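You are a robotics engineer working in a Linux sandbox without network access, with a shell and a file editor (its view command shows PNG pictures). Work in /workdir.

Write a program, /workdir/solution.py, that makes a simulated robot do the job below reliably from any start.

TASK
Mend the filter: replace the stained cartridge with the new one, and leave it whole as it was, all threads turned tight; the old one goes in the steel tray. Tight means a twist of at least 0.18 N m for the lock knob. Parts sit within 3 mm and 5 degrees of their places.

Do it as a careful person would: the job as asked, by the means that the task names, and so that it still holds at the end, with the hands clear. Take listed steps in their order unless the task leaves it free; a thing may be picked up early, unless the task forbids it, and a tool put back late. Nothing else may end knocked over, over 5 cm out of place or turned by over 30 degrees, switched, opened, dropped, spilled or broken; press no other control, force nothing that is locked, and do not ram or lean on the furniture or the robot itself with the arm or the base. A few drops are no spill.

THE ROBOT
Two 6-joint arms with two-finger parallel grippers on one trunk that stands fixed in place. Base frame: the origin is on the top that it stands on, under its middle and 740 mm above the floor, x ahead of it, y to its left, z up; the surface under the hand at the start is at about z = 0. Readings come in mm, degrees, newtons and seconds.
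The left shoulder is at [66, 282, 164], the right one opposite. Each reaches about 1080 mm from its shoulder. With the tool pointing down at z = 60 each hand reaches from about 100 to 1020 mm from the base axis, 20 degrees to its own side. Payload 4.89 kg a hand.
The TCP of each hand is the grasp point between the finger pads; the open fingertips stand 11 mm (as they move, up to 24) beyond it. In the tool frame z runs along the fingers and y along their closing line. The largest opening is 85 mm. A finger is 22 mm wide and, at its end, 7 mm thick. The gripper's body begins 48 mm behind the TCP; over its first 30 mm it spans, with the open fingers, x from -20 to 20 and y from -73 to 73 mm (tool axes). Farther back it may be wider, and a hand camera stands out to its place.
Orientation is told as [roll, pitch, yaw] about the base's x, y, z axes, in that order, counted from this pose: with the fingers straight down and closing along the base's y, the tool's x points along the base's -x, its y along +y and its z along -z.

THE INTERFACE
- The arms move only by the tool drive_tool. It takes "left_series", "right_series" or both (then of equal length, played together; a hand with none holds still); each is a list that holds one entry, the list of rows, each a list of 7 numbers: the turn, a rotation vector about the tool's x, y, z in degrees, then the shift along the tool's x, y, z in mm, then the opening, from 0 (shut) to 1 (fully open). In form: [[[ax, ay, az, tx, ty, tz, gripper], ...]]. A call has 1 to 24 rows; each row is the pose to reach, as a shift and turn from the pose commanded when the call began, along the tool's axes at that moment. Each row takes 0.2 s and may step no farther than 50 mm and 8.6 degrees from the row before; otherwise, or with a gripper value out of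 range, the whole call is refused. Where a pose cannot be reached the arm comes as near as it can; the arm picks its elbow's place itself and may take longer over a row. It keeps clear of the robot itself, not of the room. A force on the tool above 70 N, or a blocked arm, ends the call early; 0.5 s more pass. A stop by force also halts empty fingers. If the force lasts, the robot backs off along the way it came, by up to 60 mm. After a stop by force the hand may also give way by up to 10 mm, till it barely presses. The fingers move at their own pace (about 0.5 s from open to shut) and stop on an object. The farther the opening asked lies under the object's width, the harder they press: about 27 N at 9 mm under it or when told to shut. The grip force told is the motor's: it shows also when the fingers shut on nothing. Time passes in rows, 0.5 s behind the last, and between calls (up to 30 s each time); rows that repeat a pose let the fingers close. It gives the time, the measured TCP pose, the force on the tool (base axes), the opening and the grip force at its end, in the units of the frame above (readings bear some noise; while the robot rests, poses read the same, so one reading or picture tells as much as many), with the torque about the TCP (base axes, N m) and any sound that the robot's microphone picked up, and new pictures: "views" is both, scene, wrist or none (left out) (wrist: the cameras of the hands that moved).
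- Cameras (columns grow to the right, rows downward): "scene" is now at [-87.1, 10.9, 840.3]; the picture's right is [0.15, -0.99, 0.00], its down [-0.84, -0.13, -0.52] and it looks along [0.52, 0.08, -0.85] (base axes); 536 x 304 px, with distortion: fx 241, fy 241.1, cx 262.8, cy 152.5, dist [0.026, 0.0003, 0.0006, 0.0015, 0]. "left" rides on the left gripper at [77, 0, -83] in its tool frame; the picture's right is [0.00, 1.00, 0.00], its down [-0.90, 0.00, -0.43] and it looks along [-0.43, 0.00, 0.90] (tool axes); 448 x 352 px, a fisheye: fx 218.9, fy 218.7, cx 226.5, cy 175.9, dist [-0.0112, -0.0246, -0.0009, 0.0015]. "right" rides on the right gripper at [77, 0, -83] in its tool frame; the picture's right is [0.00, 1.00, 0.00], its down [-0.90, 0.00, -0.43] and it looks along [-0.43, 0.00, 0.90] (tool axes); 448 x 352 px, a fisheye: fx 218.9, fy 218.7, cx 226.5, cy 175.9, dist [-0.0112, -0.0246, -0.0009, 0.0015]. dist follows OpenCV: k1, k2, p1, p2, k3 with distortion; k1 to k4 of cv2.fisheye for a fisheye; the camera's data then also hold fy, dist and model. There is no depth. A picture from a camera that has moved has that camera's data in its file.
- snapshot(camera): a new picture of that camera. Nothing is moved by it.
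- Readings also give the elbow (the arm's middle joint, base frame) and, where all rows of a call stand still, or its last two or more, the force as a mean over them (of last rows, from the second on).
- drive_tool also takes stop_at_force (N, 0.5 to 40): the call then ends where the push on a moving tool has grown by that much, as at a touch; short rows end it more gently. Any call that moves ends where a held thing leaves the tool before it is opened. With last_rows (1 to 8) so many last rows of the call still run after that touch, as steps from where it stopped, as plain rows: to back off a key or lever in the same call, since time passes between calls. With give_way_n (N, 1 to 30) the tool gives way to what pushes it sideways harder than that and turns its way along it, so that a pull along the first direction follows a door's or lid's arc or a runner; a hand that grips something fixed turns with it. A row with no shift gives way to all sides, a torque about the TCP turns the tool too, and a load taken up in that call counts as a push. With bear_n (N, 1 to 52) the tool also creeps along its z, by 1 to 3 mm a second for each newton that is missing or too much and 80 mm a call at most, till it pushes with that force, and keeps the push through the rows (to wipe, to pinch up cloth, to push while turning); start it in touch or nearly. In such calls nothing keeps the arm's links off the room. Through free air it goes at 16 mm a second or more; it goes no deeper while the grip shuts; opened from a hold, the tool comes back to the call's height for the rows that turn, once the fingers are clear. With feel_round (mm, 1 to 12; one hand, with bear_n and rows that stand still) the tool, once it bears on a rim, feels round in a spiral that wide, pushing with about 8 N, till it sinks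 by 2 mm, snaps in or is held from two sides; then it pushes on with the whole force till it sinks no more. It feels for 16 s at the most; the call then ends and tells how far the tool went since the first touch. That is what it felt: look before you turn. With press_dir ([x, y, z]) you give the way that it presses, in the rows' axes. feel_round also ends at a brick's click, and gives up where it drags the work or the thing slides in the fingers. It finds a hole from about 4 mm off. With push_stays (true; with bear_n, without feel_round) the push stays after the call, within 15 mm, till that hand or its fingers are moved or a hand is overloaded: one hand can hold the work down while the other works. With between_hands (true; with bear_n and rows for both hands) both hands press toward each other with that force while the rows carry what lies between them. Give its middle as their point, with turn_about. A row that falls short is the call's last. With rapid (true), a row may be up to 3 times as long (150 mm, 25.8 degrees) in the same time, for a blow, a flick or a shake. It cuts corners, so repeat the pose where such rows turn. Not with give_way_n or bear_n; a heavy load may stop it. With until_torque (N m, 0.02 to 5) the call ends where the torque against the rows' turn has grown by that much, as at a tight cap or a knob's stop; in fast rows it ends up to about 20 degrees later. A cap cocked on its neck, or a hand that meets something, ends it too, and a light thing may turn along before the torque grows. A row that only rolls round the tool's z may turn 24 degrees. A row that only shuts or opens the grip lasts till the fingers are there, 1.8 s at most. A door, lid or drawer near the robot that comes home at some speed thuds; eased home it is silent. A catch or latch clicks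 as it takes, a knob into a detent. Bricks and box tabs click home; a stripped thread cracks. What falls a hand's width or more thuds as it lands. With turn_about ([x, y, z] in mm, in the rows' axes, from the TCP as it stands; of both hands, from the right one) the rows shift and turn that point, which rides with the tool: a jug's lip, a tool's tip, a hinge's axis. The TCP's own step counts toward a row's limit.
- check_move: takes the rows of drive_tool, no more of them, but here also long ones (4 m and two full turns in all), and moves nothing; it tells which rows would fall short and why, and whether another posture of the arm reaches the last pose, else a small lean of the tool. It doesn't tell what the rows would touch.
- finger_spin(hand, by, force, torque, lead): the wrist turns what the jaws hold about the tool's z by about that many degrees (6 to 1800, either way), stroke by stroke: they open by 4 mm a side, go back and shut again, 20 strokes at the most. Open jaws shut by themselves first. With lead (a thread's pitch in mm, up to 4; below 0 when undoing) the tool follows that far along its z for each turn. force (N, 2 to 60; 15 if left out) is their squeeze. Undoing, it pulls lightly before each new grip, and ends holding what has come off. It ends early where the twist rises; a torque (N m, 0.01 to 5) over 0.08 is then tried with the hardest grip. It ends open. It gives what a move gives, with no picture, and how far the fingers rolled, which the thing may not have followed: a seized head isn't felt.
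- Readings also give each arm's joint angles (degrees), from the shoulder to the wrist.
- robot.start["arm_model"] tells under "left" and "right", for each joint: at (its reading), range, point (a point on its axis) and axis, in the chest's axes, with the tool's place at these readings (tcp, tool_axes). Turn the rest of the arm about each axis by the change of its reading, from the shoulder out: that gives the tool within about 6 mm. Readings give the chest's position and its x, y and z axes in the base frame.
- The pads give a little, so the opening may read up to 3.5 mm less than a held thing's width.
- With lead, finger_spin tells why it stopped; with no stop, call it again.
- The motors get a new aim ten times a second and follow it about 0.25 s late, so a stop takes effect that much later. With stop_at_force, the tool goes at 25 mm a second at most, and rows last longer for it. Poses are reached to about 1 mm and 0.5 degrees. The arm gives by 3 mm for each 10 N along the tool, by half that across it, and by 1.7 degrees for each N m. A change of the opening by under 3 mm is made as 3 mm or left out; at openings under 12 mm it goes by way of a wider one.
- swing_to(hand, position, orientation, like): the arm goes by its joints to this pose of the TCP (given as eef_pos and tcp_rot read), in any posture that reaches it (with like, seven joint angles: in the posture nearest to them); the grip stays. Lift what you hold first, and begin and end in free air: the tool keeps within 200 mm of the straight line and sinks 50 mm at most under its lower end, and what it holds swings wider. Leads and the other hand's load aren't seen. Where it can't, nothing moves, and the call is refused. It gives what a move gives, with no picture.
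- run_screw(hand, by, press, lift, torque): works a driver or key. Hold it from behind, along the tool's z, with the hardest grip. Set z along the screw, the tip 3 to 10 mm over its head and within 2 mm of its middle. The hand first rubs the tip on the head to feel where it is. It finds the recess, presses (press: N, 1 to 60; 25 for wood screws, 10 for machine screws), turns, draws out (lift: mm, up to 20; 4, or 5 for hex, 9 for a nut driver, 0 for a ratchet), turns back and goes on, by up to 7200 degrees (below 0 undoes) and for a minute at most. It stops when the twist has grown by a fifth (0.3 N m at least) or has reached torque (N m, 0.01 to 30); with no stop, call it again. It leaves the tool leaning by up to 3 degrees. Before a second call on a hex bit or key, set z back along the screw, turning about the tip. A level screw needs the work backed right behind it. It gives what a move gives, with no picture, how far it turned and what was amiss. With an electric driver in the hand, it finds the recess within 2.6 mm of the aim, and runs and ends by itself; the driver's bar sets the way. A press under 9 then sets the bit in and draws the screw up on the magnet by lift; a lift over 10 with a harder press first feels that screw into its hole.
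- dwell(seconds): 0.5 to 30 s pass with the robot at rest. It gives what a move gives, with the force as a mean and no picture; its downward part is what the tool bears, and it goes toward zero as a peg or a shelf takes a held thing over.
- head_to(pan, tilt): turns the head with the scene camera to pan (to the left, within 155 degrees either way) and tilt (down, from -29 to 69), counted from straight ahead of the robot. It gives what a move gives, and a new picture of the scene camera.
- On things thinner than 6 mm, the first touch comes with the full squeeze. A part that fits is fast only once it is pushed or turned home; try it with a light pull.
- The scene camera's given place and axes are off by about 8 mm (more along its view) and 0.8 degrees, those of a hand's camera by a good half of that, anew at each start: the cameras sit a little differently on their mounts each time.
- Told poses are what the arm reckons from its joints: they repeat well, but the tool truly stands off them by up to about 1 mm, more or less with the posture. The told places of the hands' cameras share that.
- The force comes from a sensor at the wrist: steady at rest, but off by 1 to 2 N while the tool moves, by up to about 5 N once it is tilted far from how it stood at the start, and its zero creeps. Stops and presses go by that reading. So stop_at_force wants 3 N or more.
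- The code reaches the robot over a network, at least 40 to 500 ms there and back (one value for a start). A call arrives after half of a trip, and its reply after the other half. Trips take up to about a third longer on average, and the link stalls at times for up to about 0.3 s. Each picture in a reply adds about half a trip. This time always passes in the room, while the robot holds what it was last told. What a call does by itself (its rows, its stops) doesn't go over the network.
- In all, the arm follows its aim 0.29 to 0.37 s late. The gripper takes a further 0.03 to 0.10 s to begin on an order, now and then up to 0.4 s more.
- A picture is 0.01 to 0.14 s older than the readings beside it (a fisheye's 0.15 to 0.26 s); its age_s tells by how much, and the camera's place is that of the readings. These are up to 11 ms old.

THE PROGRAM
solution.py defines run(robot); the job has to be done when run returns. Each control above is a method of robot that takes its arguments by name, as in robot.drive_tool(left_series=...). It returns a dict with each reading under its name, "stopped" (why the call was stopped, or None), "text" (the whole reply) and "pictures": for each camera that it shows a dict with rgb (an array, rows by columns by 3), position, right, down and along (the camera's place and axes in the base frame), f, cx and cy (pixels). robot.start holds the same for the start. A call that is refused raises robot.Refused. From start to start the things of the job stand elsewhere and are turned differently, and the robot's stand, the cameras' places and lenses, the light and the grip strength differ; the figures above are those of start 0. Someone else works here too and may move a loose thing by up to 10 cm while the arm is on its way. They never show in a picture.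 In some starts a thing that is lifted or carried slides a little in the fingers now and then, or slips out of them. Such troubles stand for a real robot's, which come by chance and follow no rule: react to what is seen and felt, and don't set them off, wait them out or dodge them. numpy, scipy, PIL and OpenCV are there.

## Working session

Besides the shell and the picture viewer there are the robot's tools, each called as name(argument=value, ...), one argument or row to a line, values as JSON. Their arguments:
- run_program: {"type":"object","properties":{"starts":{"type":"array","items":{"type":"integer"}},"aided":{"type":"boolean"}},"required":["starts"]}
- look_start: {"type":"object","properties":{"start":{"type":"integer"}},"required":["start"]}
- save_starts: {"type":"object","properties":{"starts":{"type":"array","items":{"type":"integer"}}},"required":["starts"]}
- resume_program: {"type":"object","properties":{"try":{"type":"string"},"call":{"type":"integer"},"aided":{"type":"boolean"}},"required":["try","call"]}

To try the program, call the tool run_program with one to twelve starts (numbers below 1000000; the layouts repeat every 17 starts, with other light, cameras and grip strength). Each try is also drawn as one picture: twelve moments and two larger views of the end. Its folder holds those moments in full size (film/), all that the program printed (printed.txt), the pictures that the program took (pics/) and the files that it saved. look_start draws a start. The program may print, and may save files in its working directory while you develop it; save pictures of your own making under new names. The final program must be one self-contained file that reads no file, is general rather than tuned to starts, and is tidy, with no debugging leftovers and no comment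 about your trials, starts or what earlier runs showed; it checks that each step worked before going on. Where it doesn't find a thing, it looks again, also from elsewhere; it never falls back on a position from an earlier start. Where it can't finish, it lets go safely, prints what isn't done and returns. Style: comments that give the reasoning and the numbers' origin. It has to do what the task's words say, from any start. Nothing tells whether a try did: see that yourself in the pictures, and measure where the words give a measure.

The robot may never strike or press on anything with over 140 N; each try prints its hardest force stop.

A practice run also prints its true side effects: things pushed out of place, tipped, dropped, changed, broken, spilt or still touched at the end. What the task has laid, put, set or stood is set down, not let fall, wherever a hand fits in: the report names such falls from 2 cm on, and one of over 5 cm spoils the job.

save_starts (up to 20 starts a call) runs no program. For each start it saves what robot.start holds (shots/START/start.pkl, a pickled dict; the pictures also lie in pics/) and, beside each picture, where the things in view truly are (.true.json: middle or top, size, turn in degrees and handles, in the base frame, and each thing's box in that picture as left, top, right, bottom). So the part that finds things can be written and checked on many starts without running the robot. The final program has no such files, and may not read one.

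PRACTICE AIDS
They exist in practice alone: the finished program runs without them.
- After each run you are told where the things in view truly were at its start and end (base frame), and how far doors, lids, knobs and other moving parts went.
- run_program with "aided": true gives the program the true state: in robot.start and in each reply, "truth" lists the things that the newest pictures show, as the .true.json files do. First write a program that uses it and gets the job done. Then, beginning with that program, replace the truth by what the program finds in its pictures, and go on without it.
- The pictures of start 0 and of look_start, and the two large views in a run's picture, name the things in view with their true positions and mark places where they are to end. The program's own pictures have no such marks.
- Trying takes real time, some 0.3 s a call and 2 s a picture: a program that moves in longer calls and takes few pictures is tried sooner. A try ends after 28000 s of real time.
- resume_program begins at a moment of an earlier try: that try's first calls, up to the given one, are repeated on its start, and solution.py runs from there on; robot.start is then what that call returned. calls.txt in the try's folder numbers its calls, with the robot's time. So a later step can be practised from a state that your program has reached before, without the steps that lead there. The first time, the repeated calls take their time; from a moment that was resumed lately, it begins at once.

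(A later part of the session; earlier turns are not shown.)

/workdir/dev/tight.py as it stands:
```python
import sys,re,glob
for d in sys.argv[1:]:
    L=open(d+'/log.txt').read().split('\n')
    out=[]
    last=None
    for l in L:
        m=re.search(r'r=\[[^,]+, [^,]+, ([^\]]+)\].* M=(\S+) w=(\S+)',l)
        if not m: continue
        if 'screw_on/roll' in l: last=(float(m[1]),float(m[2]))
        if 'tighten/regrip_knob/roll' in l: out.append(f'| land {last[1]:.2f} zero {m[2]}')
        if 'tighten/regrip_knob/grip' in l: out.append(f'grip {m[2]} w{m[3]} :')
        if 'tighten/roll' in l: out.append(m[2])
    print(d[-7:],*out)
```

run_program(
  starts=[75,86,87,88,89,90,91,92,93,94,95,96],
)

```text
start 75: the program ran to its end; ended at 626 s after 308 calls; force stops 0; side effects: none; picture: runs/036_start75/film.png
truly, at the start (base frame, mm): new cartridge middle [299.0, 299.0, 38.0], turned -179.0 degrees; filter housing middle [305.0, 470.0, 87.0], turned -90.0 degrees; lock knob middle [305.0, 470.0, 159.0], turned -90.0 degrees; stained cartridge middle [305.0, 470.0, 70.0], turned -90.0 degrees; filter scrap top [250.0, 659.0, 4.0], turned -92.0 degrees; enamel dish middle [365.0, 95.0, 25.0], turned -90.0 degrees; cucumber piece middle [256.0, 95.0, 21.0], turned -90.0 degrees; leaflet middle [564.0, -120.0, 133.0], turned -90.0 degrees; cucumber piece middle [194.0, 95.0, 21.0], turned -90.0 degrees; leaflet middle [512.0, 425.0, 133.0], turned -88.0 degrees; bamboo board middle [225.0, 95.0, 5.0], turned -90.0 degrees; press frame middle [345.0, -120.0, 62.0], turned -90.0 degrees; yoke bar middle [210.0, -120.0, 8.0], turned -90.0 degrees
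truly, at the end (base frame, mm): new cartridge middle [306.0, 470.0, 70.0], turned -179.0 degrees; filter housing middle [305.0, 469.0, 87.0], turned -90.0 degrees; lock knob middle [305.0, 470.0, 159.0], turned -109.0 degrees; stained cartridge middle [244.0, 659.0, 42.0], turned -90.0 degrees; filter scrap top [250.0, 659.0, 4.0], turned -92.0 degrees; leaflet middle [512.0, 425.0, 133.0], turned -88.0 degrees; steel tray middle [250.0, 659.0, 14.0], turned -92.0 degrees; leaflet middle [564.0, -120.0, 133.0], turned -90.0 degrees; press frame middle [345.0, -120.0, 62.0], turned -90.0 degrees; enamel dish middle [365.0, 95.0, 25.0], turned -90.0 degrees; cucumber piece middle [256.0, 95.0, 21.0], turned -90.0 degrees; yoke bar middle [210.0, -120.0, 8.0], turned -90.0 degrees; cucumber piece middle [194.0, 95.0, 21.0], turned -90.0 degrees; bamboo board middle [225.0, 95.0, 5.0], turned -90.0 degrees
Done: the filter is whole and tight, with the new cartridge in it and the old one in the tray.

start 86: the program ran to its end; ended at 625 s after 301 calls; force stops 0; side effects: none; picture: runs/036_start86/film.png
truly, at the start (base frame, mm): new cartridge middle [207.0, 19.0, 38.0], turned 9.0 degrees; filter housing middle [355.0, 70.0, 87.0], turned -90.0 degrees; lock knob middle [355.0, 70.0, 159.0], turned -90.0 degrees; stained cartridge middle [355.0, 70.0, 70.0], turned -90.0 degrees; filter scrap top [339.0, 294.0, 4.0], turned -83.0 degrees; leaflet middle [569.0, 208.0, 133.0], turned -93.0 degrees; cup peg middle [385.0, 600.0, 48.0], turned 90.0 degrees
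truly, at the end (base frame, mm): new cartridge middle [355.0, 70.0, 70.0], turned 9.0 degrees; filter housing middle [355.0, 70.0, 87.0], turned -90.0 degrees; lock knob middle [355.0, 70.0, 159.0], turned -64.0 degrees; stained cartridge middle [339.0, 295.0, 42.0], turned -90.0 degrees; filter scrap top [339.0, 294.0, 4.0], turned -83.0 degrees; leaflet middle [569.0, 208.0, 133.0], turned -93.0 degrees; steel tray middle [339.0, 294.0, 14.0], turned -83.0 degrees; leaflet middle [614.0, -520.0, 133.0], turned -90.0 degrees; enamel dish middle [415.0, -305.0, 25.0], turned -90.0 degrees; press frame middle [395.0, -520.0, 62.0], turned -90.0 degrees; cucumber piece middle [306.0, -305.0, 21.0], turned -90.0 degrees; cucumber piece middle [244.0, -305.0, 21.0], turned -90.0 degrees
Done: the filter is whole and tight, with the new cartridge in it and the old one in the tray.

start 87: the program ran to its end; ended at 714 s after 364 calls; force stops 0; side effects: none; picture: runs/036_start87/film.png
truly, at the start (base frame, mm): new cartridge middle [379.0, -68.0, 38.0], turned -26.0 degrees; filter housing middle [355.0, 70.0, 87.0], turned -90.0 degrees; lock knob middle [355.0, 70.0, 159.0], turned -90.0 degrees; stained cartridge middle [355.0, 70.0, 70.0], turned -90.0 degrees; filter scrap top [409.0, 236.0, 4.0], turned -94.0 degrees; leaflet middle [596.0, 151.0, 133.0], turned -89.0 degrees; enamel dish middle [415.0, -305.0, 25.0], turned -90.0 degrees; cucumber piece middle [306.0, -305.0, 21.0], turned -90.0 degrees; cup peg middle [385.0, 600.0, 48.0], turned 90.0 degrees; steel tray middle [409.0, 236.0, 14.0], turned -94.0 degrees
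truly, at the end (base frame, mm): new cartridge middle [355.0, 70.0, 70.0], turned -41.0 degrees; filter housing middle [355.0, 70.0, 87.0], turned -90.0 degrees; lock knob middle [355.0, 70.0, 159.0], turned 84.0 degrees; stained cartridge middle [403.0, 236.0, 42.0], turned -90.0 degrees; filter scrap top [409.0, 236.0, 4.0], turned -94.0 degrees; steel tray middle [409.0, 236.0, 14.0], turned -94.0 degrees; leaflet middle [596.0, 151.0, 133.0], turned -89.0 degrees; leaflet middle [614.0, -520.0, 133.0], turned -90.0 degrees; enamel dish middle [415.0, -305.0, 25.0], turned -90.0 degrees; press frame middle [395.0, -520.0, 62.0], turned -90.0 degrees; cucumber piece middle [306.0, -305.0, 21.0], turned -90.0 degrees; yoke bar middle [260.0, -520.0, 8.0], turned -90.0 degrees; cucumber piece middle [244.0, -305.0, 21.0], turned -90.0 degrees; bamboo board middle [275.0, -305.0, 5.0], turned -90.0 degrees
Trying again: the sealing collar slipped out of the fingers.
  found sealing c [ 294. -149.    9.] None None
Trying again: the lock knob slipped out of the fingers.
  found lock knob [116.  26.   9.] None None
Done: the filter is whole and tight, with the new cartridge in it and the old one in the tray.

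start 88: the program ran to its end; ended at 709 s after 311 calls; force stops 0; side effects: none; picture: runs/036_start88/film.png
truly, at the start (base frame, mm): new cartridge middle [309.0, 360.0, 38.0], turned 13.0 degrees; filter housing middle [355.0, 570.0, 87.0], turned -90.0 degrees; lock knob middle [355.0, 570.0, 159.0], turned -90.0 degrees; stained cartridge middle [355.0, 570.0, 70.0], turned -90.0 degrees; filter scrap top [227.0, 651.0, 4.0], turned -94.0 degrees; press frame middle [395.0, -20.0, 62.0], turned -90.0 degrees; enamel dish middle [415.0, 195.0, 25.0], turned -90.0 degrees; cucumber piece middle [306.0, 195.0, 21.0], turned -90.0 degrees; leaflet middle [614.0, -20.0, 133.0], turned -90.0 degrees; leaflet middle [606.0, 493.0, 133.0], turned -91.0 degrees; cucumber piece middle [244.0, 195.0, 21.0], turned -90.0 degrees; yoke bar middle [260.0, -20.0, 8.0], turned -90.0 degrees; bamboo board middle [275.0, 195.0, 5.0], turned -90.0 degrees
truly, at the end (base frame, mm): new cartridge middle [355.0, 570.0, 70.0], turned 14.0 degrees; filter housing middle [355.0, 570.0, 87.0], turned -90.0 degrees; lock knob middle [355.0, 570.0, 159.0], turned 154.0 degrees; stained cartridge middle [222.0, 654.0, 42.0], turned -90.0 degrees; filter scrap top [227.0, 651.0, 4.0], turned -94.0 degrees; steel tray middle [227.0, 651.0, 14.0], turned -94.0 degrees; leaflet middle [606.0, 493.0, 133.0], turned -91.0 degrees; press frame middle [395.0, -20.0, 62.0], turned -90.0 degrees; enamel dish middle [415.0, 195.0, 25.0], turned -90.0 degrees; cucumber piece middle [306.0, 195.0, 21.0], turned -90.0 degrees; leaflet middle [614.0, -20.0, 133.0], turned -90.0 degrees; cucumber piece middle [244.0, 195.0, 21.0], turned -90.0 degrees; yoke bar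 middle [260.0, -20.0, 8.0], turned -90.0 degrees; bamboo board middle [275.0, 195.0, 5.0], turned -90.0 degrees
Done: the filter is whole and tight, with the new cartridge in it and the old one in the tray.

start 89: the program ran to its end; ended at 1057 s after 496 calls; force stops 0; side effects: none; picture: runs/036_start89/film.png
truly, at the start (base frame, mm): new cartridge middle [383.0, -87.0, 38.0], turned 68.0 degrees; filter housing middle [355.0, 70.0, 87.0], turned -90.0 degrees; lock knob middle [355.0, 70.0, 159.0], turned -90.0 degrees; stained cartridge middle [355.0, 70.0, 70.0], turned -90.0 degrees; filter scrap top [283.0, 219.0, 4.0], turned -94.0 degrees; leaflet middle [606.0, 92.0, 133.0], turned -88.0 degrees; enamel dish middle [415.0, -305.0, 25.0], turned -90.0 degrees; steel tray middle [283.0, 219.0, 14.0], turned -94.0 degrees
truly, at the end (base frame, mm): new cartridge middle [356.0, 70.0, 70.0], turned 16.0 degrees; filter housing middle [354.0, 70.0, 87.0], turned -85.0 degrees; lock knob middle [355.0, 70.0, 159.0], turned -143.0 degrees; stained cartridge middle [283.0, 217.0, 42.0], turned -88.0 degrees; filter scrap top [283.0, 219.0, 4.0], turned -94.0 degrees; steel tray middle [283.0, 219.0, 14.0], turned -94.0 degrees; leaflet middle [606.0, 92.0, 133.0], turned -88.0 degrees; leaflet middle [614.0, -520.0, 133.0], turned -90.0 degrees; enamel dish middle [415.0, -305.0, 25.0], turned -90.0 degrees; press frame middle [395.0, -520.0, 62.0], turned -90.0 degrees; cucumber piece middle [306.0, -305.0, 21.0], turned -90.0 degrees; cucumber piece middle [244.0, -305.0, 21.0], turned -90.0 degrees
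Trying again: the new cartridge slipped out of the fingers.
  found new cartr [ 397. -156.   27.] [-0.2  1.   0. ] None
  found new cartr [235.  89.  27.] [0.7 0.8 0. ] None
Trying again: the new cartridge slipped out of the fingers.
  found new cartr [152. -56.  27.] [0.5 0.8 0. ] None
  found new cartr [237.  99.  27.] [0.5 0.8 0. ] None
  found new cartr [230.  83.  38.] None None
Done: the filter is whole and tight, with the new cartridge in it and the old one in the tray.

start 90: the program ran to its end; ended at 659 s after 366 calls; force stops 0; side effects: none; picture: runs/036_start90/film.png
truly, at the start (base frame, mm): new cartridge middle [218.0, 384.0, 38.0], turned -166.0 degrees; filter housing middle [305.0, 520.0, 87.0], turned -90.0 degrees; lock knob middle [305.0, 520.0, 159.0], turned -90.0 degrees; stained cartridge middle [305.0, 520.0, 70.0], turned -90.0 degrees; filter scrap top [227.0, 688.0, 4.0], turned -106.0 degrees; leaflet middle [564.0, -70.0, 133.0], turned -90.0 degrees; leaflet middle [528.0, 583.0, 133.0], turned -81.0 degrees; enamel dish middle [365.0, 145.0, 25.0], turned -90.0 degrees; press frame middle [345.0, -70.0, 62.0], turned -90.0 degrees
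truly, at the end (base frame, mm): new cartridge middle [305.0, 520.0, 70.0], turned 179.0 degrees; filter housing middle [305.0, 520.0, 87.0], turned -90.0 degrees; lock knob middle [305.0, 520.0, 159.0], turned -173.0 degrees; stained cartridge middle [226.0, 688.0, 42.0], turned -90.0 degrees; filter scrap top [227.0, 688.0, 4.0], turned -106.0 degrees; leaflet middle [528.0, 583.0, 133.0], turned -81.0 degrees; steel tray middle [227.0, 688.0, 14.0], turned -106.0 degrees; leaflet middle [564.0, -70.0, 133.0], turned -90.0 degrees; enamel dish middle [365.0, 145.0, 25.0], turned -90.0 degrees; press frame middle [345.0, -70.0, 62.0], turned -90.0 degrees; cucumber piece middle [256.0, 145.0, 21.0], turned -90.0 degrees; cucumber piece middle [194.0, 145.0, 21.0], turned -90.0 degrees; bamboo board middle [225.0, 145.0, 5.0], turned -90.0 degrees
Done: the filter is whole and tight, with the new cartridge in it and the old one in the tray.

start 91: the program ran to its end; ended at 669 s after 329 calls; force stops 0; side effects: none; picture: runs/036_start91/film.png
truly, at the start (base frame, mm): new cartridge middle [427.0, -35.0, 38.0], turned 107.0 degrees; filter housing middle [355.0, 70.0, 87.0], turned -90.0 degrees; lock knob middle [355.0, 70.0, 159.0], turned -90.0 degrees; stained cartridge middle [355.0, 70.0, 70.0], turned -90.0 degrees; filter scrap top [278.0, 292.0, 4.0], turned -83.0 degrees; leaflet middle [603.0, 120.0, 133.0], turned -89.0 degrees; enamel dish middle [415.0, -305.0, 25.0], turned -90.0 degrees
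truly, at the end (base frame, mm): new cartridge middle [356.0, 69.0, 70.0], turned -163.0 degrees; filter housing middle [355.0, 70.0, 87.0], turned -90.0 degrees; lock knob middle [355.0, 70.0, 159.0], turned -135.0 degrees; stained cartridge middle [276.0, 295.0, 42.0], turned -90.0 degrees; filter scrap top [278.0, 292.0, 4.0], turned -83.0 degrees; leaflet middle [603.0, 120.0, 133.0], turned -89.0 degrees; steel tray middle [278.0, 292.0, 14.0], turned -83.0 degrees; leaflet middle [614.0, -520.0, 133.0], turned -90.0 degrees; enamel dish middle [415.0, -305.0, 25.0], turned -90.0 degrees; press frame middle [395.0, -520.0, 62.0], turned -90.0 degrees; cucumber piece middle [306.0, -305.0, 21.0], turned -90.0 degrees; yoke bar middle [260.0, -520.0, 8.0], turned -90.0 degrees; cucumber piece middle [244.0, -305.0, 21.0], turned -90.0 degrees; bamboo board middle [275.0, -305.0, 5.0], turned -90.0 degrees
Done: the filter is whole and tight, with the new cartridge in it and the old one in the tray.

start 92: the program ran to its end; ended at 758 s after 343 calls; force stops 0; side effects: none; picture: runs/036_start92/film.png
truly, at the start (base frame, mm): new cartridge middle [299.0, 299.0, 38.0], turned -179.0 degrees; filter housing middle [305.0, 470.0, 87.0], turned -90.0 degrees; sealing collar middle [305.0, 470.0, 116.0], turned -90.0 degrees; lock knob middle [305.0, 470.0, 159.0], turned -90.0 degrees; stained cartridge middle [305.0, 470.0, 70.0], turned -90.0 degrees; filter scrap top [250.0, 659.0, 4.0], turned -92.0 degrees; chopstick cup middle [180.0, 1070.0, 40.0], turned -90.0 degrees; cup peg middle [270.0, 1075.0, 48.0], turned 90.0 degrees; cup peg middle [335.0, 1075.0, 48.0], turned 90.0 degrees; cup peg middle [270.0, 1000.0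, 48.0], turned 90.0 degrees; cup divider middle [150.0, 985.0, 47.0], turned -90.0 degrees; scourer dish middle [80.0, 1075.0, 14.0], turned 90.0 degrees; cup peg middle [335.0, 1000.0, 48.0], turned 90.0 degrees; leaflet middle [564.0, -120.0, 133.0], turned -90.0 degrees; enamel dish middle [365.0, 95.0, 25.0], turned -90.0 degrees; leaflet middle [514.0, 1280.0, 133.0], turned -90.0 degrees
truly, at the end (base frame, mm): new cartridge middle [305.0, 470.0, 70.0], turned -179.0 degrees; filter housing middle [305.0, 471.0, 87.0], turned -93.0 degrees; lock knob middle [305.0, 470.0, 159.0], turned -118.0 degrees; stained cartridge middle [248.0, 662.0, 42.0], turned -90.0 degrees; filter scrap top [250.0, 659.0, 4.0], turned -92.0 degrees; leaflet middle [512.0, 425.0, 133.0], turned -88.0 degrees; steel tray middle [250.0, 659.0, 14.0], turned -92.0 degrees; leaflet middle [564.0, -120.0, 133.0], turned -90.0 degrees; enamel dish middle [365.0, 95.0, 25.0], turned -90.0 degrees; press frame middle [345.0, -120.0, 62.0], turned -90.0 degrees; cucumber piece middle [256.0, 95.0, 21.0], turned -90.0 degrees; cucumber piece middle [194.0, 95.0, 21.0], turned -90.0 degrees
Trying again: the housing slipped out of the fingers.
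  found housing [189. 797.  63.] None None
Done: the filter is whole and tight, with the new cartridge in it and the old one in the tray.

start 93: the program ran to its end; ended at 577 s after 305 calls; force stops 0; side effects: none; picture: runs/036_start93/film.png
truly, at the start (base frame, mm): new cartridge middle [409.0, -83.0, 38.0], turned -59.0 degrees; filter housing middle [355.0, 70.0, 87.0], turned -90.0 degrees; lock knob middle [355.0, 70.0, 159.0], turned -90.0 degrees; stained cartridge middle [355.0, 70.0, 70.0], turned -90.0 degrees; filter scrap top [349.0, 300.0, 4.0], turned -120.0 degrees; leaflet middle [570.0, 103.0, 133.0], turned -92.0 degrees; enamel dish middle [415.0, -305.0, 25.0], turned -90.0 degrees; cup peg middle [385.0, 600.0, 48.0], turned 90.0 degrees
truly, at the end (base frame, mm): new cartridge middle [355.0, 69.0, 70.0], turned -88.0 degrees; filter housing middle [355.0, 70.0, 87.0], turned -90.0 degrees; lock knob middle [355.0, 70.0, 159.0], turned -145.0 degrees; stained cartridge middle [348.0, 304.0, 42.0], turned -90.0 degrees; filter scrap top [349.0, 300.0, 4.0], turned -120.0 degrees; leaflet middle [570.0, 103.0, 133.0], turned -92.0 degrees; steel tray middle [349.0, 300.0, 14.0], turned -120.0 degrees; leaflet middle [614.0, -520.0, 133.0], turned -90.0 degrees; enamel dish middle [415.0, -305.0, 25.0], turned -90.0 degrees; press frame middle [395.0, -520.0, 62.0], turned -90.0 degrees; cucumber piece middle [306.0, -305.0, 21.0], turned -90.0 degrees; cucumber piece middle [244.0, -305.0, 21.0], turned -90.0 degrees
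Done: the filter is whole and tight, with the new cartridge in it and the old one in the tray.

start 94: the program ran to its end; ended at 688 s after 305 calls; force stops 0; side effects: none; picture: runs/036_start94/film.png
truly, at the start (base frame, mm): new cartridge middle [440.0, -77.0, 38.0], turned -98.0 degrees; filter housing middle [355.0, 70.0, 87.0], turned -90.0 degrees; lock knob middle [355.0, 70.0, 159.0], turned -90.0 degrees; stained cartridge middle [355.0, 70.0, 70.0], turned -90.0 degrees; filter scrap top [213.0, 180.0, 4.0], turned -116.0 degrees; leaflet middle [591.0, 184.0, 133.0], turned -87.0 degrees; enamel dish middle [415.0, -305.0, 25.0], turned -90.0 degrees; cucumber piece middle [306.0, -305.0, 21.0], turned -90.0 degrees
truly, at the end (base frame, mm): new cartridge middle [355.0, 70.0, 70.0], turned -172.0 degrees; filter housing middle [355.0, 71.0, 87.0], turned -90.0 degrees; lock knob middle [355.0, 70.0, 159.0], turned -132.0 degrees; stained cartridge middle [209.0, 181.0, 42.0], turned -90.0 degrees; filter scrap top [213.0, 180.0, 4.0], turned -116.0 degrees; steel tray middle [213.0, 180.0, 14.0], turned -116.0 degrees; leaflet middle [591.0, 184.0, 133.0], turned -87.0 degrees; leaflet middle [614.0, -520.0, 133.0], turned -90.0 degrees; enamel dish middle [415.0, -305.0, 25.0], turned -90.0 degrees; press frame middle [395.0, -520.0, 62.0], turned -90.0 degrees; cucumber piece middle [306.0, -305.0, 21.0], turned -90.0 degrees; cucumber piece middle [244.0, -305.0, 21.0], turned -90.0 degrees
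Done: the filter is whole and tight, with the new cartridge in it and the old one in the tray.

start 95: the program ran to its end; ended at 705 s after 343 calls; force stops 0; side effects: none; picture: runs/036_start95/film.png
truly, at the start (base frame, mm): new cartridge middle [240.0, 7.0, 38.0], turned 75.0 degrees; filter housing middle [355.0, 70.0, 87.0], turned -90.0 degrees; lock knob middle [355.0, 70.0, 159.0], turned -90.0 degrees; stained cartridge middle [355.0, 70.0, 70.0], turned -90.0 degrees; filter scrap top [283.0, 245.0, 4.0], turned -73.0 degrees; leaflet middle [568.0, 3.0, 133.0], turned -84.0 degrees; cup peg middle [385.0, 600.0, 48.0], turned 90.0 degrees; cup peg middle [320.0, 600.0, 48.0], turned 90.0 degrees; cup peg middle [385.0, 675.0, 48.0], turned 90.0 degrees
truly, at the end (base frame, mm): new cartridge middle [355.0, 70.0, 70.0], turned 76.0 degrees; filter housing middle [354.0, 69.0, 87.0], turned -90.0 degrees; lock knob middle [355.0, 70.0, 159.0], turned -134.0 degrees; stained cartridge middle [280.0, 244.0, 42.0], turned -90.0 degrees; filter scrap top [283.0, 245.0, 4.0], turned -73.0 degrees; leaflet middle [568.0, 3.0, 133.0], turned -84.0 degrees; steel tray middle [283.0, 245.0, 14.0], turned -73.0 degrees; leaflet middle [614.0, -520.0, 133.0], turned -90.0 degrees; cucumber piece middle [306.0, -305.0, 21.0], turned -90.0 degrees; enamel dish middle [415.0, -305.0, 25.0], turned -90.0 degrees; press frame middle [395.0, -520.0, 62.0], turned -90.0 degrees; cucumber piece middle [244.0, -305.0, 21.0], turned -90.0 degrees
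Done: the filter is whole and tight, with the new cartridge in it and the old one in the tray.

start 96: the program ran to its end; ended at 699 s after 352 calls; force stops 0; side effects: none; picture: runs/036_start96/film.png
truly, at the start (base frame, mm): new cartridge middle [260.0, -134.0, 38.0], turned 174.0 degrees; filter housing middle [355.0, 70.0, 87.0], turned -90.0 degrees; lock knob middle [355.0, 70.0, 159.0], turned -90.0 degrees; stained cartridge middle [355.0, 70.0, 70.0], turned -90.0 degrees; filter scrap top [348.0, 297.0, 4.0], turned -106.0 degrees; steel tray middle [348.0, 297.0, 14.0], turned -106.0 degrees; leaflet middle [604.0, 29.0, 133.0], turned -95.0 degrees
truly, at the end (base frame, mm): new cartridge middle [355.0, 70.0, 70.0], turned 171.0 degrees; filter housing middle [355.0, 70.0, 87.0], turned -90.0 degrees; lock knob middle [355.0, 70.0, 159.0], turned -119.0 degrees; stained cartridge middle [352.0, 289.0, 42.0], turned -95.0 degrees; filter scrap top [348.0, 297.0, 4.0], turned -106.0 degrees; leaflet middle [604.0, 29.0, 133.0], turned -95.0 degrees; steel tray middle [348.0, 297.0, 14.0], turned -106.0 degrees; cucumber piece middle [306.0, -305.0, 21.0], turned -90.0 degrees; enamel dish middle [415.0, -305.0, 25.0], turned -90.0 degrees; leaflet middle [614.0, -520.0, 133.0], turned -90.0 degrees; press frame middle [395.0, -520.0, 62.0], turned -90.0 degrees; cucumber piece middle [244.0, -305.0, 21.0], turned -90.0 degrees
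Trying again: the lock knob slipped out of the fingers.
  found lock knob [ 345. -174.    9.] None None
Done: the filter is whole and tight, with the new cartridge in it and the old one in the tray.
```

```bash
cd /workdir; python dev/tight.py runs/036_start* | cut -c1-200
```

```text
start75 | land -0.10 zero 0.02 grip 0.01 w33.6 : 0.19 0.18 0.16 0.3 0.28 0.46 0.36
start86 | land -0.08 zero 0.01 grip 0.02 w32.8 : 0.13 0.07 0.18 0.34 0.41
start87 | land -0.14 zero -0.01 grip -0.01 w32.8 : 0.18 0.22 0.32 0.42
start88 | land -0.10 zero 0.0 grip -0.01 w32.9 : 0.15 0.13 0.19 0.28 0.44 0.42
start89 | land -0.12 zero 0.01 grip 0.02 w32.5 : 0.17 0.24 0.24 0.35 0.27 0.46
start90 | land -0.12 zero 0.0 grip 0.03 w34.1 : 0.18 0.26 0.36 0.44
start91 | land -0.13 zero -0.01 grip -0.03 w33.2 : 0.19 0.27 0.16 0.44 0.42
start92 | land -0.11 zero -0.01 grip -0.05 w33.1 : 0.16 0.18 0.23 0.09 0.04 0.5 0.28 0.28 0.49
start93 | land -0.07 zero 0.03 grip 0.1 w32.9 : 0.14 0.25 0.12 0.34 0.33 0.56 0.71
start94 | land -0.11 zero 0.0 grip 0.01 w33.3 : 0.15 0.21 0.29 0.35 0.47
start95 | land -0.08 zero 0.0 grip 0.0 w33.7 : 0.11 0.15 0.18 0.22 0.41 0.33
start96 | land -0.10 zero 0.01 grip 0.0 w34.0 : 0.09 0.22 0.28 0.27 0.21 0.32 0.36 0.47
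```

```bash
cd /workdir && cat dev/build.sh && dev/build.sh && wc -l solution.py && grep -n -i -E "harness|truth|debug|trial|pickle|open\(|start [0-9]|earlier run|TODO" solution.py | head -30
```

```text
#!/bin/bash
# build.sh [dev [extra.py]] : concatenates the pieces into solution.py
cd /workdir
cat src/a_head.py src/b_vision.py src/c_bench.py src/d_hand.py src/e_job.py > solution.py
if [ "$1" = dev ]; then cat dev/harness.py >> solution.py; shift; for f in "$@"; do cat $f >> solution.py; done; fi
python -c "import ast;ast.parse(open('/workdir/solution.py').read())" && python -m pyflakes solution.py 2>/dev/null; wc -l solution.py
1447 solution.py
1447 solution.py
705:    def open(self, opening):
984:            hand.open(grasp.opening)
1012:            hand.open(pose.opening)
1124:            hand.open(grasp.opening)
1230:        hand.open(46)
1245:        hand.open(46)
1378:        hand.open(grasp_standing(part).opening)
1398:        hand.open(hand.width + 22)
```

```bash
cd /workdir && cat src/a_head.py src/b_vision.py
```

```text
"""Mend a water filter: swap its stained cartridge for the new one.

The filter is a stack on an upright rod: cartridge, sealing collar (a push fit), housing and
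lock knob (threaded). One hand takes the stack apart, stands the parts on free bench, puts the
old cartridge in the steel tray and builds the stack up again round the new one.

Each loose part has a black bore in the middle of its top. The hand camera finds that bore just
before each grip and again before the part goes on the rod; heights are found by touch. Each step
checks its outcome. If a part has been moved or has slipped, it is searched for, stood up if it
fell over, and the step is done again.

Lengths are in mm, angles in degrees, forces in N and torques in N m, all in the base frame.
"""

from collections import namedtuple
from functools import cached_property
from itertools import islice, product

import cv2
import numpy as np
from scipy import ndimage
from scipy.optimize import least_squares, minimize
from scipy.spatial.transform import Rotation

# The kit, as measured on it.
#   colour: the map of View that shows its top;  radius: of the top, where it is gripped
#   widest, bore: radii;  seat: the height of its foot in the whole filter
#   short: how far over its seat it stops until it is screwed or pressed home
#   grip: how far over its foot the fingertips stop, with the hand upright and with it leaning.
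#         They keep off the bench, the collar's flange and the housing's cap. A cartridge is
#         taken by its last 9 mm, as the rod stands 58 mm out of it and would meet the palm.
#   shape: its stretches from the foot up, each as (from, to, radius, how much of its colour it has).
#         The housing's ends show through its tube, so the tube comes first and the foot's hole last.
Part = namedtuple("Part", "name colour radius widest height bore seat short grip shape")
KNOB = Part("lock knob", "black", 16.5, 17, 18, 3.9, 150, 7.5, (3, 3), ((0, 4, 10, 1), (4, 18, 16.5, 1)))
COLLAR = Part("sealing collar", "blue", 15, 19, 18, 5.0, 107, 2, (6, 6), ((0, 4, 18.5, 1), (4, 18, 15, 1)))
HOUSING = Part("housing", "pale", 21, 39, 126, 5.25, 24, 0, (111, 111),
               ((9, 101, 36, -1), (101, 110, 39, 1), (110, 126, 21, 1), (0, 9, 39, 1), (4, 5, 31, 0)))
OLD = Part("stained cartridge", "brown", 27, 27, 75, 5.3, 32, 0, (66.4, 40),
           ((0, 4, 27, 0.5), (4, 71, 26, 1), (71, 75, 27, 0.5)))
NEW = Part("new cartridge", "blue", 27, 27, 75, 5.3, 32, 0, (66.4, 40),
           ((0, 4, 27, 1), (4, 71, 26, 0), (71, 75, 27, 1)))
ROD_TIP = 165
PITCH = 1.25                # M8, right-handed
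TRAY_HALF, TRAY_FLOOR, TRAY_RIM = 64, 4, 28

TIGHT = 0.32                # about twice the 0.18 asked for, so that it holds whatever the sensor errs
CARRY = ROD_TIP + 17        # height of a carried part's foot: room for it to slide in the fingers
TRAVEL = 240                # height of the empty hand: its fingertips pass over all of the kit
LOOKOUT = 390               # height for looking about: well over the leaflets, which are 265 high
GENTLY = 20                 # a row's length with a part in the hand: 100 mm a second
TURN_LEAN = 38              # the most that leaves the camera and the wrist room over the bench
PALM_ON_ROD = ROD_TIP - 48  # TCP height at which the palm meets the rod


class Trouble(Exception):
    """The job can't go on."""


class Amiss(Trouble):
    """A step hasn't worked: its part is to be found, and the step done again."""


def ramp(x, low, high):
    """0 at low, 1 at high and even in between: a threshold with a soft edge."""
    return np.clip((x - low) / (high - low), 0, 1).astype(np.float32)


def heading(degrees):
    return np.stack([np.cos(np.radians(degrees)), np.sin(np.radians(degrees))], -1)


def bearing_of(direction):
    return np.degrees(np.arctan2(direction[1], direction[0]))


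def wrap(degrees):
    return (degrees + 180) % 360 - 180


def at(xy, z):
    """Points at height z over the places xy."""
    xy = np.asarray(xy, float)[..., :2]
    return np.concatenate([xy, np.full(xy.shape[:-1] + (1,), float(z))], -1)


def apart(a, b):
    """The level distance between places."""
    return np.linalg.norm(np.asarray(a)[..., :2] - np.asarray(b)[..., :2], axis=-1)


def first_of(findings):
    return next((found for found in findings if found is not None), None)


def top_of(part):
    return part.seat + part.height


# ---------------------------------------------------------------------------------- seeing

class View:
    """A picture and its camera. mount is the camera's error on its mount: a shift (mm) and
    a turn (degrees), both in the camera's own axes."""

    def __init__(self, picture, mount=np.zeros(6)):
        self.picture = picture
        self.rgb = picture["rgb"].astype(np.float32)
        self.known = np.zeros(self.rgb.shape[:2], bool)  # the pixels that show things already accounted for
        self.set_mount(mount)

    def set_mount(self, mount):
        told = [self.picture[axis] for axis in ("right", "down", "along")]
        told = Rotation.from_matrix(told).as_matrix()
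        self.eye = np.array(self.picture["position"], float) + mount[:3] @ told
        self.axes = Rotation.from_rotvec(mount[3:], degrees=True).as_matrix() @ told

    def project(self, points):
        lens = self.picture
        q = (np.asarray(points, float) - self.eye) @ self.axes.T
        side = np.hypot(q[..., 0], q[..., 1]) + 1e-9
        angle = np.minimum(np.arctan2(side, q[..., 2]), 1.25)  # all beyond lies outside the picture
        if lens["model"] == "fisheye":
            t, terms = angle, lens["dist"]
        else:
            t, terms = np.tan(angle), lens["dist"][:2]
        scale = t * (1 + sum(k * t ** (2 * i + 2) for i, k in enumerate(terms))) / side
        return np.stack([lens["f"] * q[..., 0] * scale + lens["cx"],
                         lens["fy"] * q[..., 1] * scale + lens["cy"]], -1)

    def sample(self, image, points, method=cv2.INTER_LINEAR):
        """What a map of this picture holds at a 2-D array of points; 0 outside the picture."""
        pixels = self.project(points).astype(np.float32)
        return cv2.remap(np.asarray(image, np.float32), pixels[..., 0], pixels[..., 1], method)

    def silhouette(self, cylinders, margin):
        """The pixels that upright cylinders (x, y, radius, foot, top) cover, grown by a margin."""
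        covered = np.zeros(self.rgb.shape[:2], np.uint8)
        for x, y, radius, foot, top in cylinders:
            rim = [x, y] + (radius + margin) * heading(np.arange(0, 360, 30))
            outline = self.project(np.vstack([at(rim, foot), at(rim, top)])).astype(np.int32)
            cv2.fillConvexPoly(covered, cv2.convexHull(outline), 1)
        return covered > 0

    def pixel_size(self, point):
        return np.linalg.norm(self.eye - point) / self.picture["f"]

    @cached_property
    def lit(self):
        """The pixels inside the fisheye's black border."""
        rows, columns = np.indices(self.rgb.shape[:2])
        off_centre = np.hypot(columns - self.picture["cx"], rows - self.picture["cy"])
        return (off_centre < 0.97 * self.picture["f"]) | (self.picture["model"] != "fisheye")

    @cached_property
    def relative(self):
        """The colours over the bench's own, which takes out exposure and colour cast."""
        ahead = Grid((100, self.eye[1] - 500), (460, self.eye[1] + 500), 8)
        colours = self.sample(self.rgb, at(ahead.xy, 0)).reshape(-1, 3)
        grey = (colours.min(1) > 70) & (colours.max(1) < 1.5 * colours.min(1))
        bench = np.median(colours[grey], axis=0) if grey.sum() > 20 else 160.0
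        return (self.rgb + 2) / bench

    @cached_property
    def light(self):
        return np.log(cv2.GaussianBlur(self.relative, (0, 0), 1.0)).mean(axis=2)

    @cached_property
    def tint(self):
        colour = np.log(cv2.GaussianBlur(self.relative, (0, 0), 1.4))
        return np.linalg.norm(colour - colour.mean(axis=2, keepdims=True), axis=2)

    @cached_property
    def bare(self):
        """Bare bench: the large patches of the bench's tint with no edge in them. Soft shadows
        change the light by under 1.5 % a pixel, the outlines of things by much more."""
        slope = np.hypot(*np.gradient(self.light))
        plain = (slope < 0.015) & (self.tint < 0.055) & (self.light > -0.6) & (self.light < 0.22) & self.lit
        labels, _ = ndimage.label(ndimage.binary_opening(plain, iterations=2))
        return (labels > 0) & (np.bincount(labels.ravel())[labels] > 2500)

    @cached_property
    def black(self):
        return ramp(self.relative.max(axis=2), 0.8, 0.6) * self.lit * (1 - self.blue)

    @cached_property
    def white(self):
        return ramp(self.relative.min(axis=2), 1.0, 1.12) * self.lit

    @cached_property
    def pale(self):
        """White at its dullest: seen against the window, the bench is as bright."""
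        return ramp(self.relative.min(axis=2), 0.7, 0.9) * ramp(self.tint, 0.16, 0.1) * self.lit

    @cached_property
    def glazed(self):
        """The housing's two colours: 1 for its white ends, which are lighter than most of what
        lies round them, and -1 for its clear tube, which adds a tenth or two of blue."""
        grey, colour = self.rgb.mean(axis=2), cv2.GaussianBlur(self.relative, (0, 0), 1.4)
        ends = ramp(grey / (cv2.medianBlur(grey.astype(np.uint8), 121) + 1.0), 1.04, 1.16) * self.pale
        blueness = colour[..., 2] / colour[..., 0]
        tube = ramp(blueness, 1.04, 1.11) * ramp(blueness, 1.4, 1.3) * ramp(colour[..., 2], 0.6, 0.7)
        return ends * ~self.bare - tube

    @cached_property
    def blue(self):
        return ramp(self.relative[..., 2] / self.relative[..., 0], 1.4, 1.8) * (self.rgb[..., 2] > 45)

    @cached_property
    def brown(self):
        return ramp(self.relative[..., 0] / self.relative[..., 2], 1.12, 1.22) * (self.rgb[..., 0] > 30)


class Grid:
    """A level raster onto which pictures are laid out at a chosen height, so that round
    things show round and in their true size."""

    def __init__(self, low, high, cell):
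        self.cell = cell
        self.xy = np.stack(np.meshgrid(np.arange(low[0], high[0], cell),
                                       np.arange(low[1], high[1], cell), indexing="ij"), -1)

    def offsets(self, reach):
        n = int(reach / self.cell) + 1
        return np.moveaxis(np.mgrid[-n:n + 1, -n:n + 1], 0, -1) * self.cell

    @staticmethod
    def mean(layer, stencil):
        kernel = (stencil / stencil.sum()).astype(np.float32)
        return cv2.filter2D(layer.astype(np.float32), -1, kernel, borderType=cv2.BORDER_CONSTANT)

    def ring(self, view, image, z, inner, outer):
        """For each cell, the mean of a picture's map over a level ring round it."""
        radius = np.linalg.norm(self.offsets(outer), axis=-1)
        layer = view.sample(image, at(self.xy, z))
        return np.maximum(self.mean(layer, (radius >= inner) & (radius <= outer)), 0)

    def peaks(self, score, least, spacing, most=4):
        found, score = [], score.copy()
        while len(found) < most and score.max() >= least:
            place = self.xy[np.unravel_index(score.argmax(), score.shape)].astype(float)
            found.append((float(score.max()), place))
            score[apart(self.xy, place) < spacing] = 0
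        return found


def filter_score(view, grid):
    """A lone black knob over a white cap over a white base, with bare bench round it."""
    knob = grid.ring(view, view.black, 160, 6, 14) * ramp(grid.ring(view, view.black, 160, 32, 44), 0.3, 0.1)
    return (knob * grid.ring(view, view.white, 132, 27, 37) * np.sqrt(grid.ring(view, view.white, 24, 45, 58))
            * ramp(grid.ring(view, view.bare, 0, 90, 130), 0.0, 0.3))


def spout_bearing(views, axis):
    """The spout stands on a white block beside the base, square to the base's two lugs."""
    angles = np.arange(0, 360, 3.0)
    def whiteness(turn, radii, z):
        points = at(axis + heading(angles + turn)[:, None] * np.array(radii)[:, None], z)
        return np.mean([view.sample(view.white, points).mean(axis=1) for view in views], axis=0)
    block = sum(whiteness(turn, (70, 78, 86), 22) for turn in (-9, 0, 9)) / 3
    lugs = sum(whiteness(turn, (68, 73, 78), 6) for turn in (-90, 90)) / 2
    return angles[np.argmax(ndimage.gaussian_filter1d(block + lugs, 1, mode="wrap"))]


def find_tray(views, grid, empty=True):
    """The steel tray mirrors the room, so it is known by its shape: four straight walls in a
    square, bare bench round them and, while it is empty, a plain floor. Gives (score, middle, turn)."""
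    plane = at(grid.xy, 16)  # half way up the walls, whose upper and lower edges both show
    edges, bare, seen = 0, 0, 1e-3
    for view in views:
        shown = view.sample(view.lit, plane) > 0.99
        slope = np.stack(np.gradient(view.sample(view.light, plane), grid.cell), -1)
        size = np.linalg.norm(slope, axis=-1, keepdims=True) + 1e-6
        across = slope / size * np.sqrt(ramp(size, 0.004, 0.015)) * shown[..., None]
        edges = edges + across[..., :, None] * across[..., None, :]
        bare, seen = bare + view.sample(view.bare, plane), seen + shown
    edges = edges / seen[..., None, None]
    radius = np.linalg.norm(grid.offsets(125), axis=-1)
    likely = ramp(grid.mean(bare / seen, (radius > 100) & (radius < 125)), 0.05, 0.25)
    if empty:
        likely *= ramp(grid.mean(edges[..., 0, 0] + edges[..., 1, 1], radius < 48), 0.75, 0.35)
    offsets, best = grid.offsets(90), (0.0, None, None)
    for turn in range(0, 90, 5):
        score = likely
        for side in range(0, 360, 90):
            out, along = heading(turn + side), heading(turn + side + 90)
            wall = (abs(offsets @ out - 63) < 7) & (abs(offsets @ along) < 55)
            score = score * np.maximum(grid.mean(edges @ out @ out - edges @ along @ along, wall), 0) ** 0.25
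        for value, place in grid.peaks(score, best[0], 1, most=1):
            best = (value, place, turn)
    return best


def radial_edges(view, centre, z, radii, inside):
    """Going outward from a dark middle in 48 directions, where the picture gets half as
    bright as it will be. inside tells how many of the radii lie safely in the dark."""
    points = at(centre + heading(np.arange(48) * 7.5)[:, None] * radii[:, None], z)
    values = view.sample(view.rgb.max(axis=2), points, cv2.INTER_CUBIC)
    dark, bright = np.median(values[:, :inside]), np.percentile(values, 92, axis=1)
    half, ray = (dark + bright) / 2, np.arange(48)
    k = np.maximum(np.argmax(values > half[:, None], axis=1), 1)
    share = np.clip((half - values[ray, k - 1]) / (values[ray, k] - values[ray, k - 1] + 1e-6), 0, 1)
    edges = points[ray, k - 1] + share[:, None] * (points[ray, k] - points[ray, k - 1])
    return edges[:, :2], dark / (np.median(bright) + 1)


def fit_hole(view, part, guess, z):
    """The middle of the black bore in a part's top at height z, or None if none shows there."""
    centre = np.array(guess[:2], float)
    pixel = view.pixel_size(at(centre, z))
    for _ in range(4):
        edges, darkness = radial_edges(view, centre, z, np.linspace(0, part.bore + 1 + 3 * pixel, 40), 6)
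        fit = least_squares(lambda c: apart(edges, c) - c[2], [*centre, part.bore],
                            loss="cauchy", f_scale=0.3 * pixel)
        centre = fit.x[:2]
    round_enough = np.percentile(abs(fit.fun), 75) < 0.25 + 0.5 * pixel
    right_size = abs(fit.x[2] - part.bore) < 0.6 + 0.5 * pixel
    if round_enough and right_size and darkness < 0.7 and apart(centre, guess) < part.bore:
        return centre
    return None


def fit_knob(view, guess, z):
    """The knob's middle from its outline, for when the rod's bright tip fills its bore. The
    outline is the top disc swept toward the camera down to the foot."""
    centre = np.array(guess[:2], float)
    shrink = KNOB.height / (view.eye[2] - z + KNOB.height) * np.linspace(0, 1, 9)[:, None]
    for _ in range(5):
        sweep = (view.eye[:2] - centre) * shrink
        reach = KNOB.radius + np.linalg.norm(sweep[-1]) + 4 + 3 * view.pixel_size(at(centre, z))
        edges, darkness = radial_edges(view, centre, z, np.linspace(9, reach, 80), 8)
        fit = least_squares(lambda c: (apart(edges, (c[:2] + sweep)[:, None]) - c[2] * (1 - shrink)).min(0),
                            [*centre, KNOB.radius], loss="cauchy", f_scale=0.5)
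        centre = fit.x[:2]
    good = np.percentile(abs(fit.fun), 70) < 1.5 and abs(fit.x[2] - KNOB.radius) < 2.5 and darkness < 0.7
    return centre if good else None


def find_upright(view, part, near, reach, floor=0):
    """The places within reach of near where the part may stand, the likeliest first: a disc of
    its colour and size at the height of its top, with a dark bore in the middle."""
    grid, z = Grid(near - reach - 60, near + reach + 60, 1.5), floor + part.height
    colour, value = getattr(view, part.colour), view.rgb.max(axis=2)
    bore = grid.ring(view, value, z, 0, 2.5) / (grid.ring(view, value, z, part.bore + 2, part.bore + 5) + 1)
    score = grid.ring(view, colour, z, part.bore + 2, part.radius - 2) * (1 - np.minimum(bore, 1))
    if part is HOUSING:  # its outline may not show, but no print has so wide a blank round a dot
        score *= ramp(grid.ring(view, colour, z, part.bore + 3, part.widest - 6), 0.75, 0.92)
    else:
        score *= ramp(grid.ring(view, colour, z, part.widest + 6, part.widest + 12), 0.9, 0.4)
    return grid.peaks(score * (apart(grid.xy, near) < reach), 0.25, 20)


def find_bore(view, part, near, reach, floor=0):
    """The exact middle of an upright part within reach of near, or None."""
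    guesses = [near] + [place for _, place in find_upright(view, part, near, reach, floor)]
    return first_of(fit_hole(view, part, guess, floor + part.height) for guess in guesses)


def lying(part, place, bearing):
    """The middle of a part that lies with its top toward bearing, and the direction of that top.
    The collar's flange props its foot up by 15 degrees."""
    up, out = heading(105 if part is COLLAR else 90)
    lowest = min((z - part.height / 2) * up - radius * out for *ends, radius, _ in part.shape for z in ends)
    return at(place, -lowest), at(out * heading(bearing), up)


def draw(view, part, stretches, middle, top):
    """These stretches of the part in this pose, each painted over the ones before it."""
    ring = heading(np.arange(0, 360, 22.5)) @ np.linalg.svd(top[None])[2][1:]
    drawing = np.zeros(view.lit.shape, np.float32)
    for *ends, radius, share in stretches:
        rims = middle + (np.array(ends) - part.height / 2)[:, None, None] * top + radius * ring
        outline = cv2.convexHull((16 * view.project(rims.reshape(-1, 3))).astype(np.int32))
        cv2.fillConvexPoly(drawing, outline, share, shift=4)
    return drawing


def likeness(view, part, middle, top):
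    """How well the picture correlates with a drawing of the part in this pose."""
    image = view.glazed if part is HOUSING else getattr(view, part.colour)
    centre, half = view.project(middle), (np.hypot(part.height / 2, part.widest) + 12) / view.pixel_size(middle)
    low, high = np.maximum(centre - half, 0).astype(int), np.maximum(centre + half, 0).astype(int)
    window = np.s_[low[1]:high[1], low[0]:high[0]]
    valid = view.lit[window] & ~view.known[window]
    if view.lit[window].sum() < 3 * half ** 2 or not valid.any():
        return 0.0
    order = 1 if part is HOUSING or (view.eye - middle) @ top > 0 else -1  # the farthest stretch first
    drawn, seen = cv2.blur(draw(view, part, part.shape[::order], middle, top)[window], (3, 3)), image[window][valid]
    drawn, seen = drawn - drawn.mean(), seen - seen.mean()
    return drawn[valid] @ seen / np.sqrt((np.sum(drawn ** 2) + 1e-3) * (seen @ seen + 1e-3 * len(seen)))


def neck_shows(views, middle, top):
    """How white the pictures are where the housing's neck would stand out from its body.
    A neck that is hidden counts for a little more than bare bench does."""
    stretches = (110, 124, 18, 1), (-3, 113, 41, 0)  # both with 2 or 3 mm to spare
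    seen = [view.glazed[(draw(view, HOUSING, stretches, middle, top) > 0) & view.lit & ~view.known]
            for view in views]
    return np.concatenate([np.full(20, 0.1), *seen]).mean()


def find_lying(views, part, places):
    """How the part lies at about one of these places. Gives (likeness, middle, direction of its top)."""
    def misfit(state):
        return -np.mean([likeness(view, part, *lying(part, state[:2], state[2])) for view in views])

    firsts = [min(((*place, bearing) for place in places), key=misfit) for bearing in range(0, 360, 20)]
    fits = [minimize(misfit, state, method="Nelder-Mead",
                     options={"initial_simplex": np.vstack([state, state + np.diag([5, 5, 10])]), "maxfev": 70})
            for state in sorted(firsts, key=misfit)[:6]]
    best = min(fits, key=lambda fit: fit.fun)
    middle, top = lying(part, best.x[:2], best.x[2])
    if part is HOUSING:  # but for its 16 mm of neck, it looks the same end for end
        middle, top = max((middle, top), (middle - 16 * top, -top), key=lambda pose: neck_shows(views, *pose))
    return -best.fun, middle, top


class Calibration:
    """The hand camera sits up to some mm and half a degree off its told pose, more than the
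    parts' play on the rod. Sightings of marks that stand still, taken with the wrist rolled
    to several sides, give both that error and where the marks truly are."""

    def __init__(self):
        self.mount, self.marks, self.sightings = np.zeros(6), {}, []

    def add(self, mark, view, point, error):
        """The mark seems to be at point in this view, to within error mm."""
        self.marks.setdefault(mark, point)
        self.sightings.append((mark, view, view.project(point), error / view.pixel_size(point)))

    def solve(self):
        names = list(self.marks)

        def misfit(state):
            self.mount = state[:6].copy()
            for name, place in zip(names, state[6:].reshape(-1, 2)):
                self.marks[name] = at(place, self.marks[name][2])
            errors = [self.mount / [3, 3, 3, 0.3, 0.3, 0.3]]  # the spread the camera's data allow
            for mark, view, pixel, error in self.sightings:
                view.set_mount(self.mount)
                errors.append((view.project(self.marks[mark]) - pixel) / error)
            return np.concatenate(errors)

        first = np.concatenate([self.mount] + [self.marks[name][:2] for name in names])
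        misfit(least_squares(misfit, first, loss="soft_l1").x)
```

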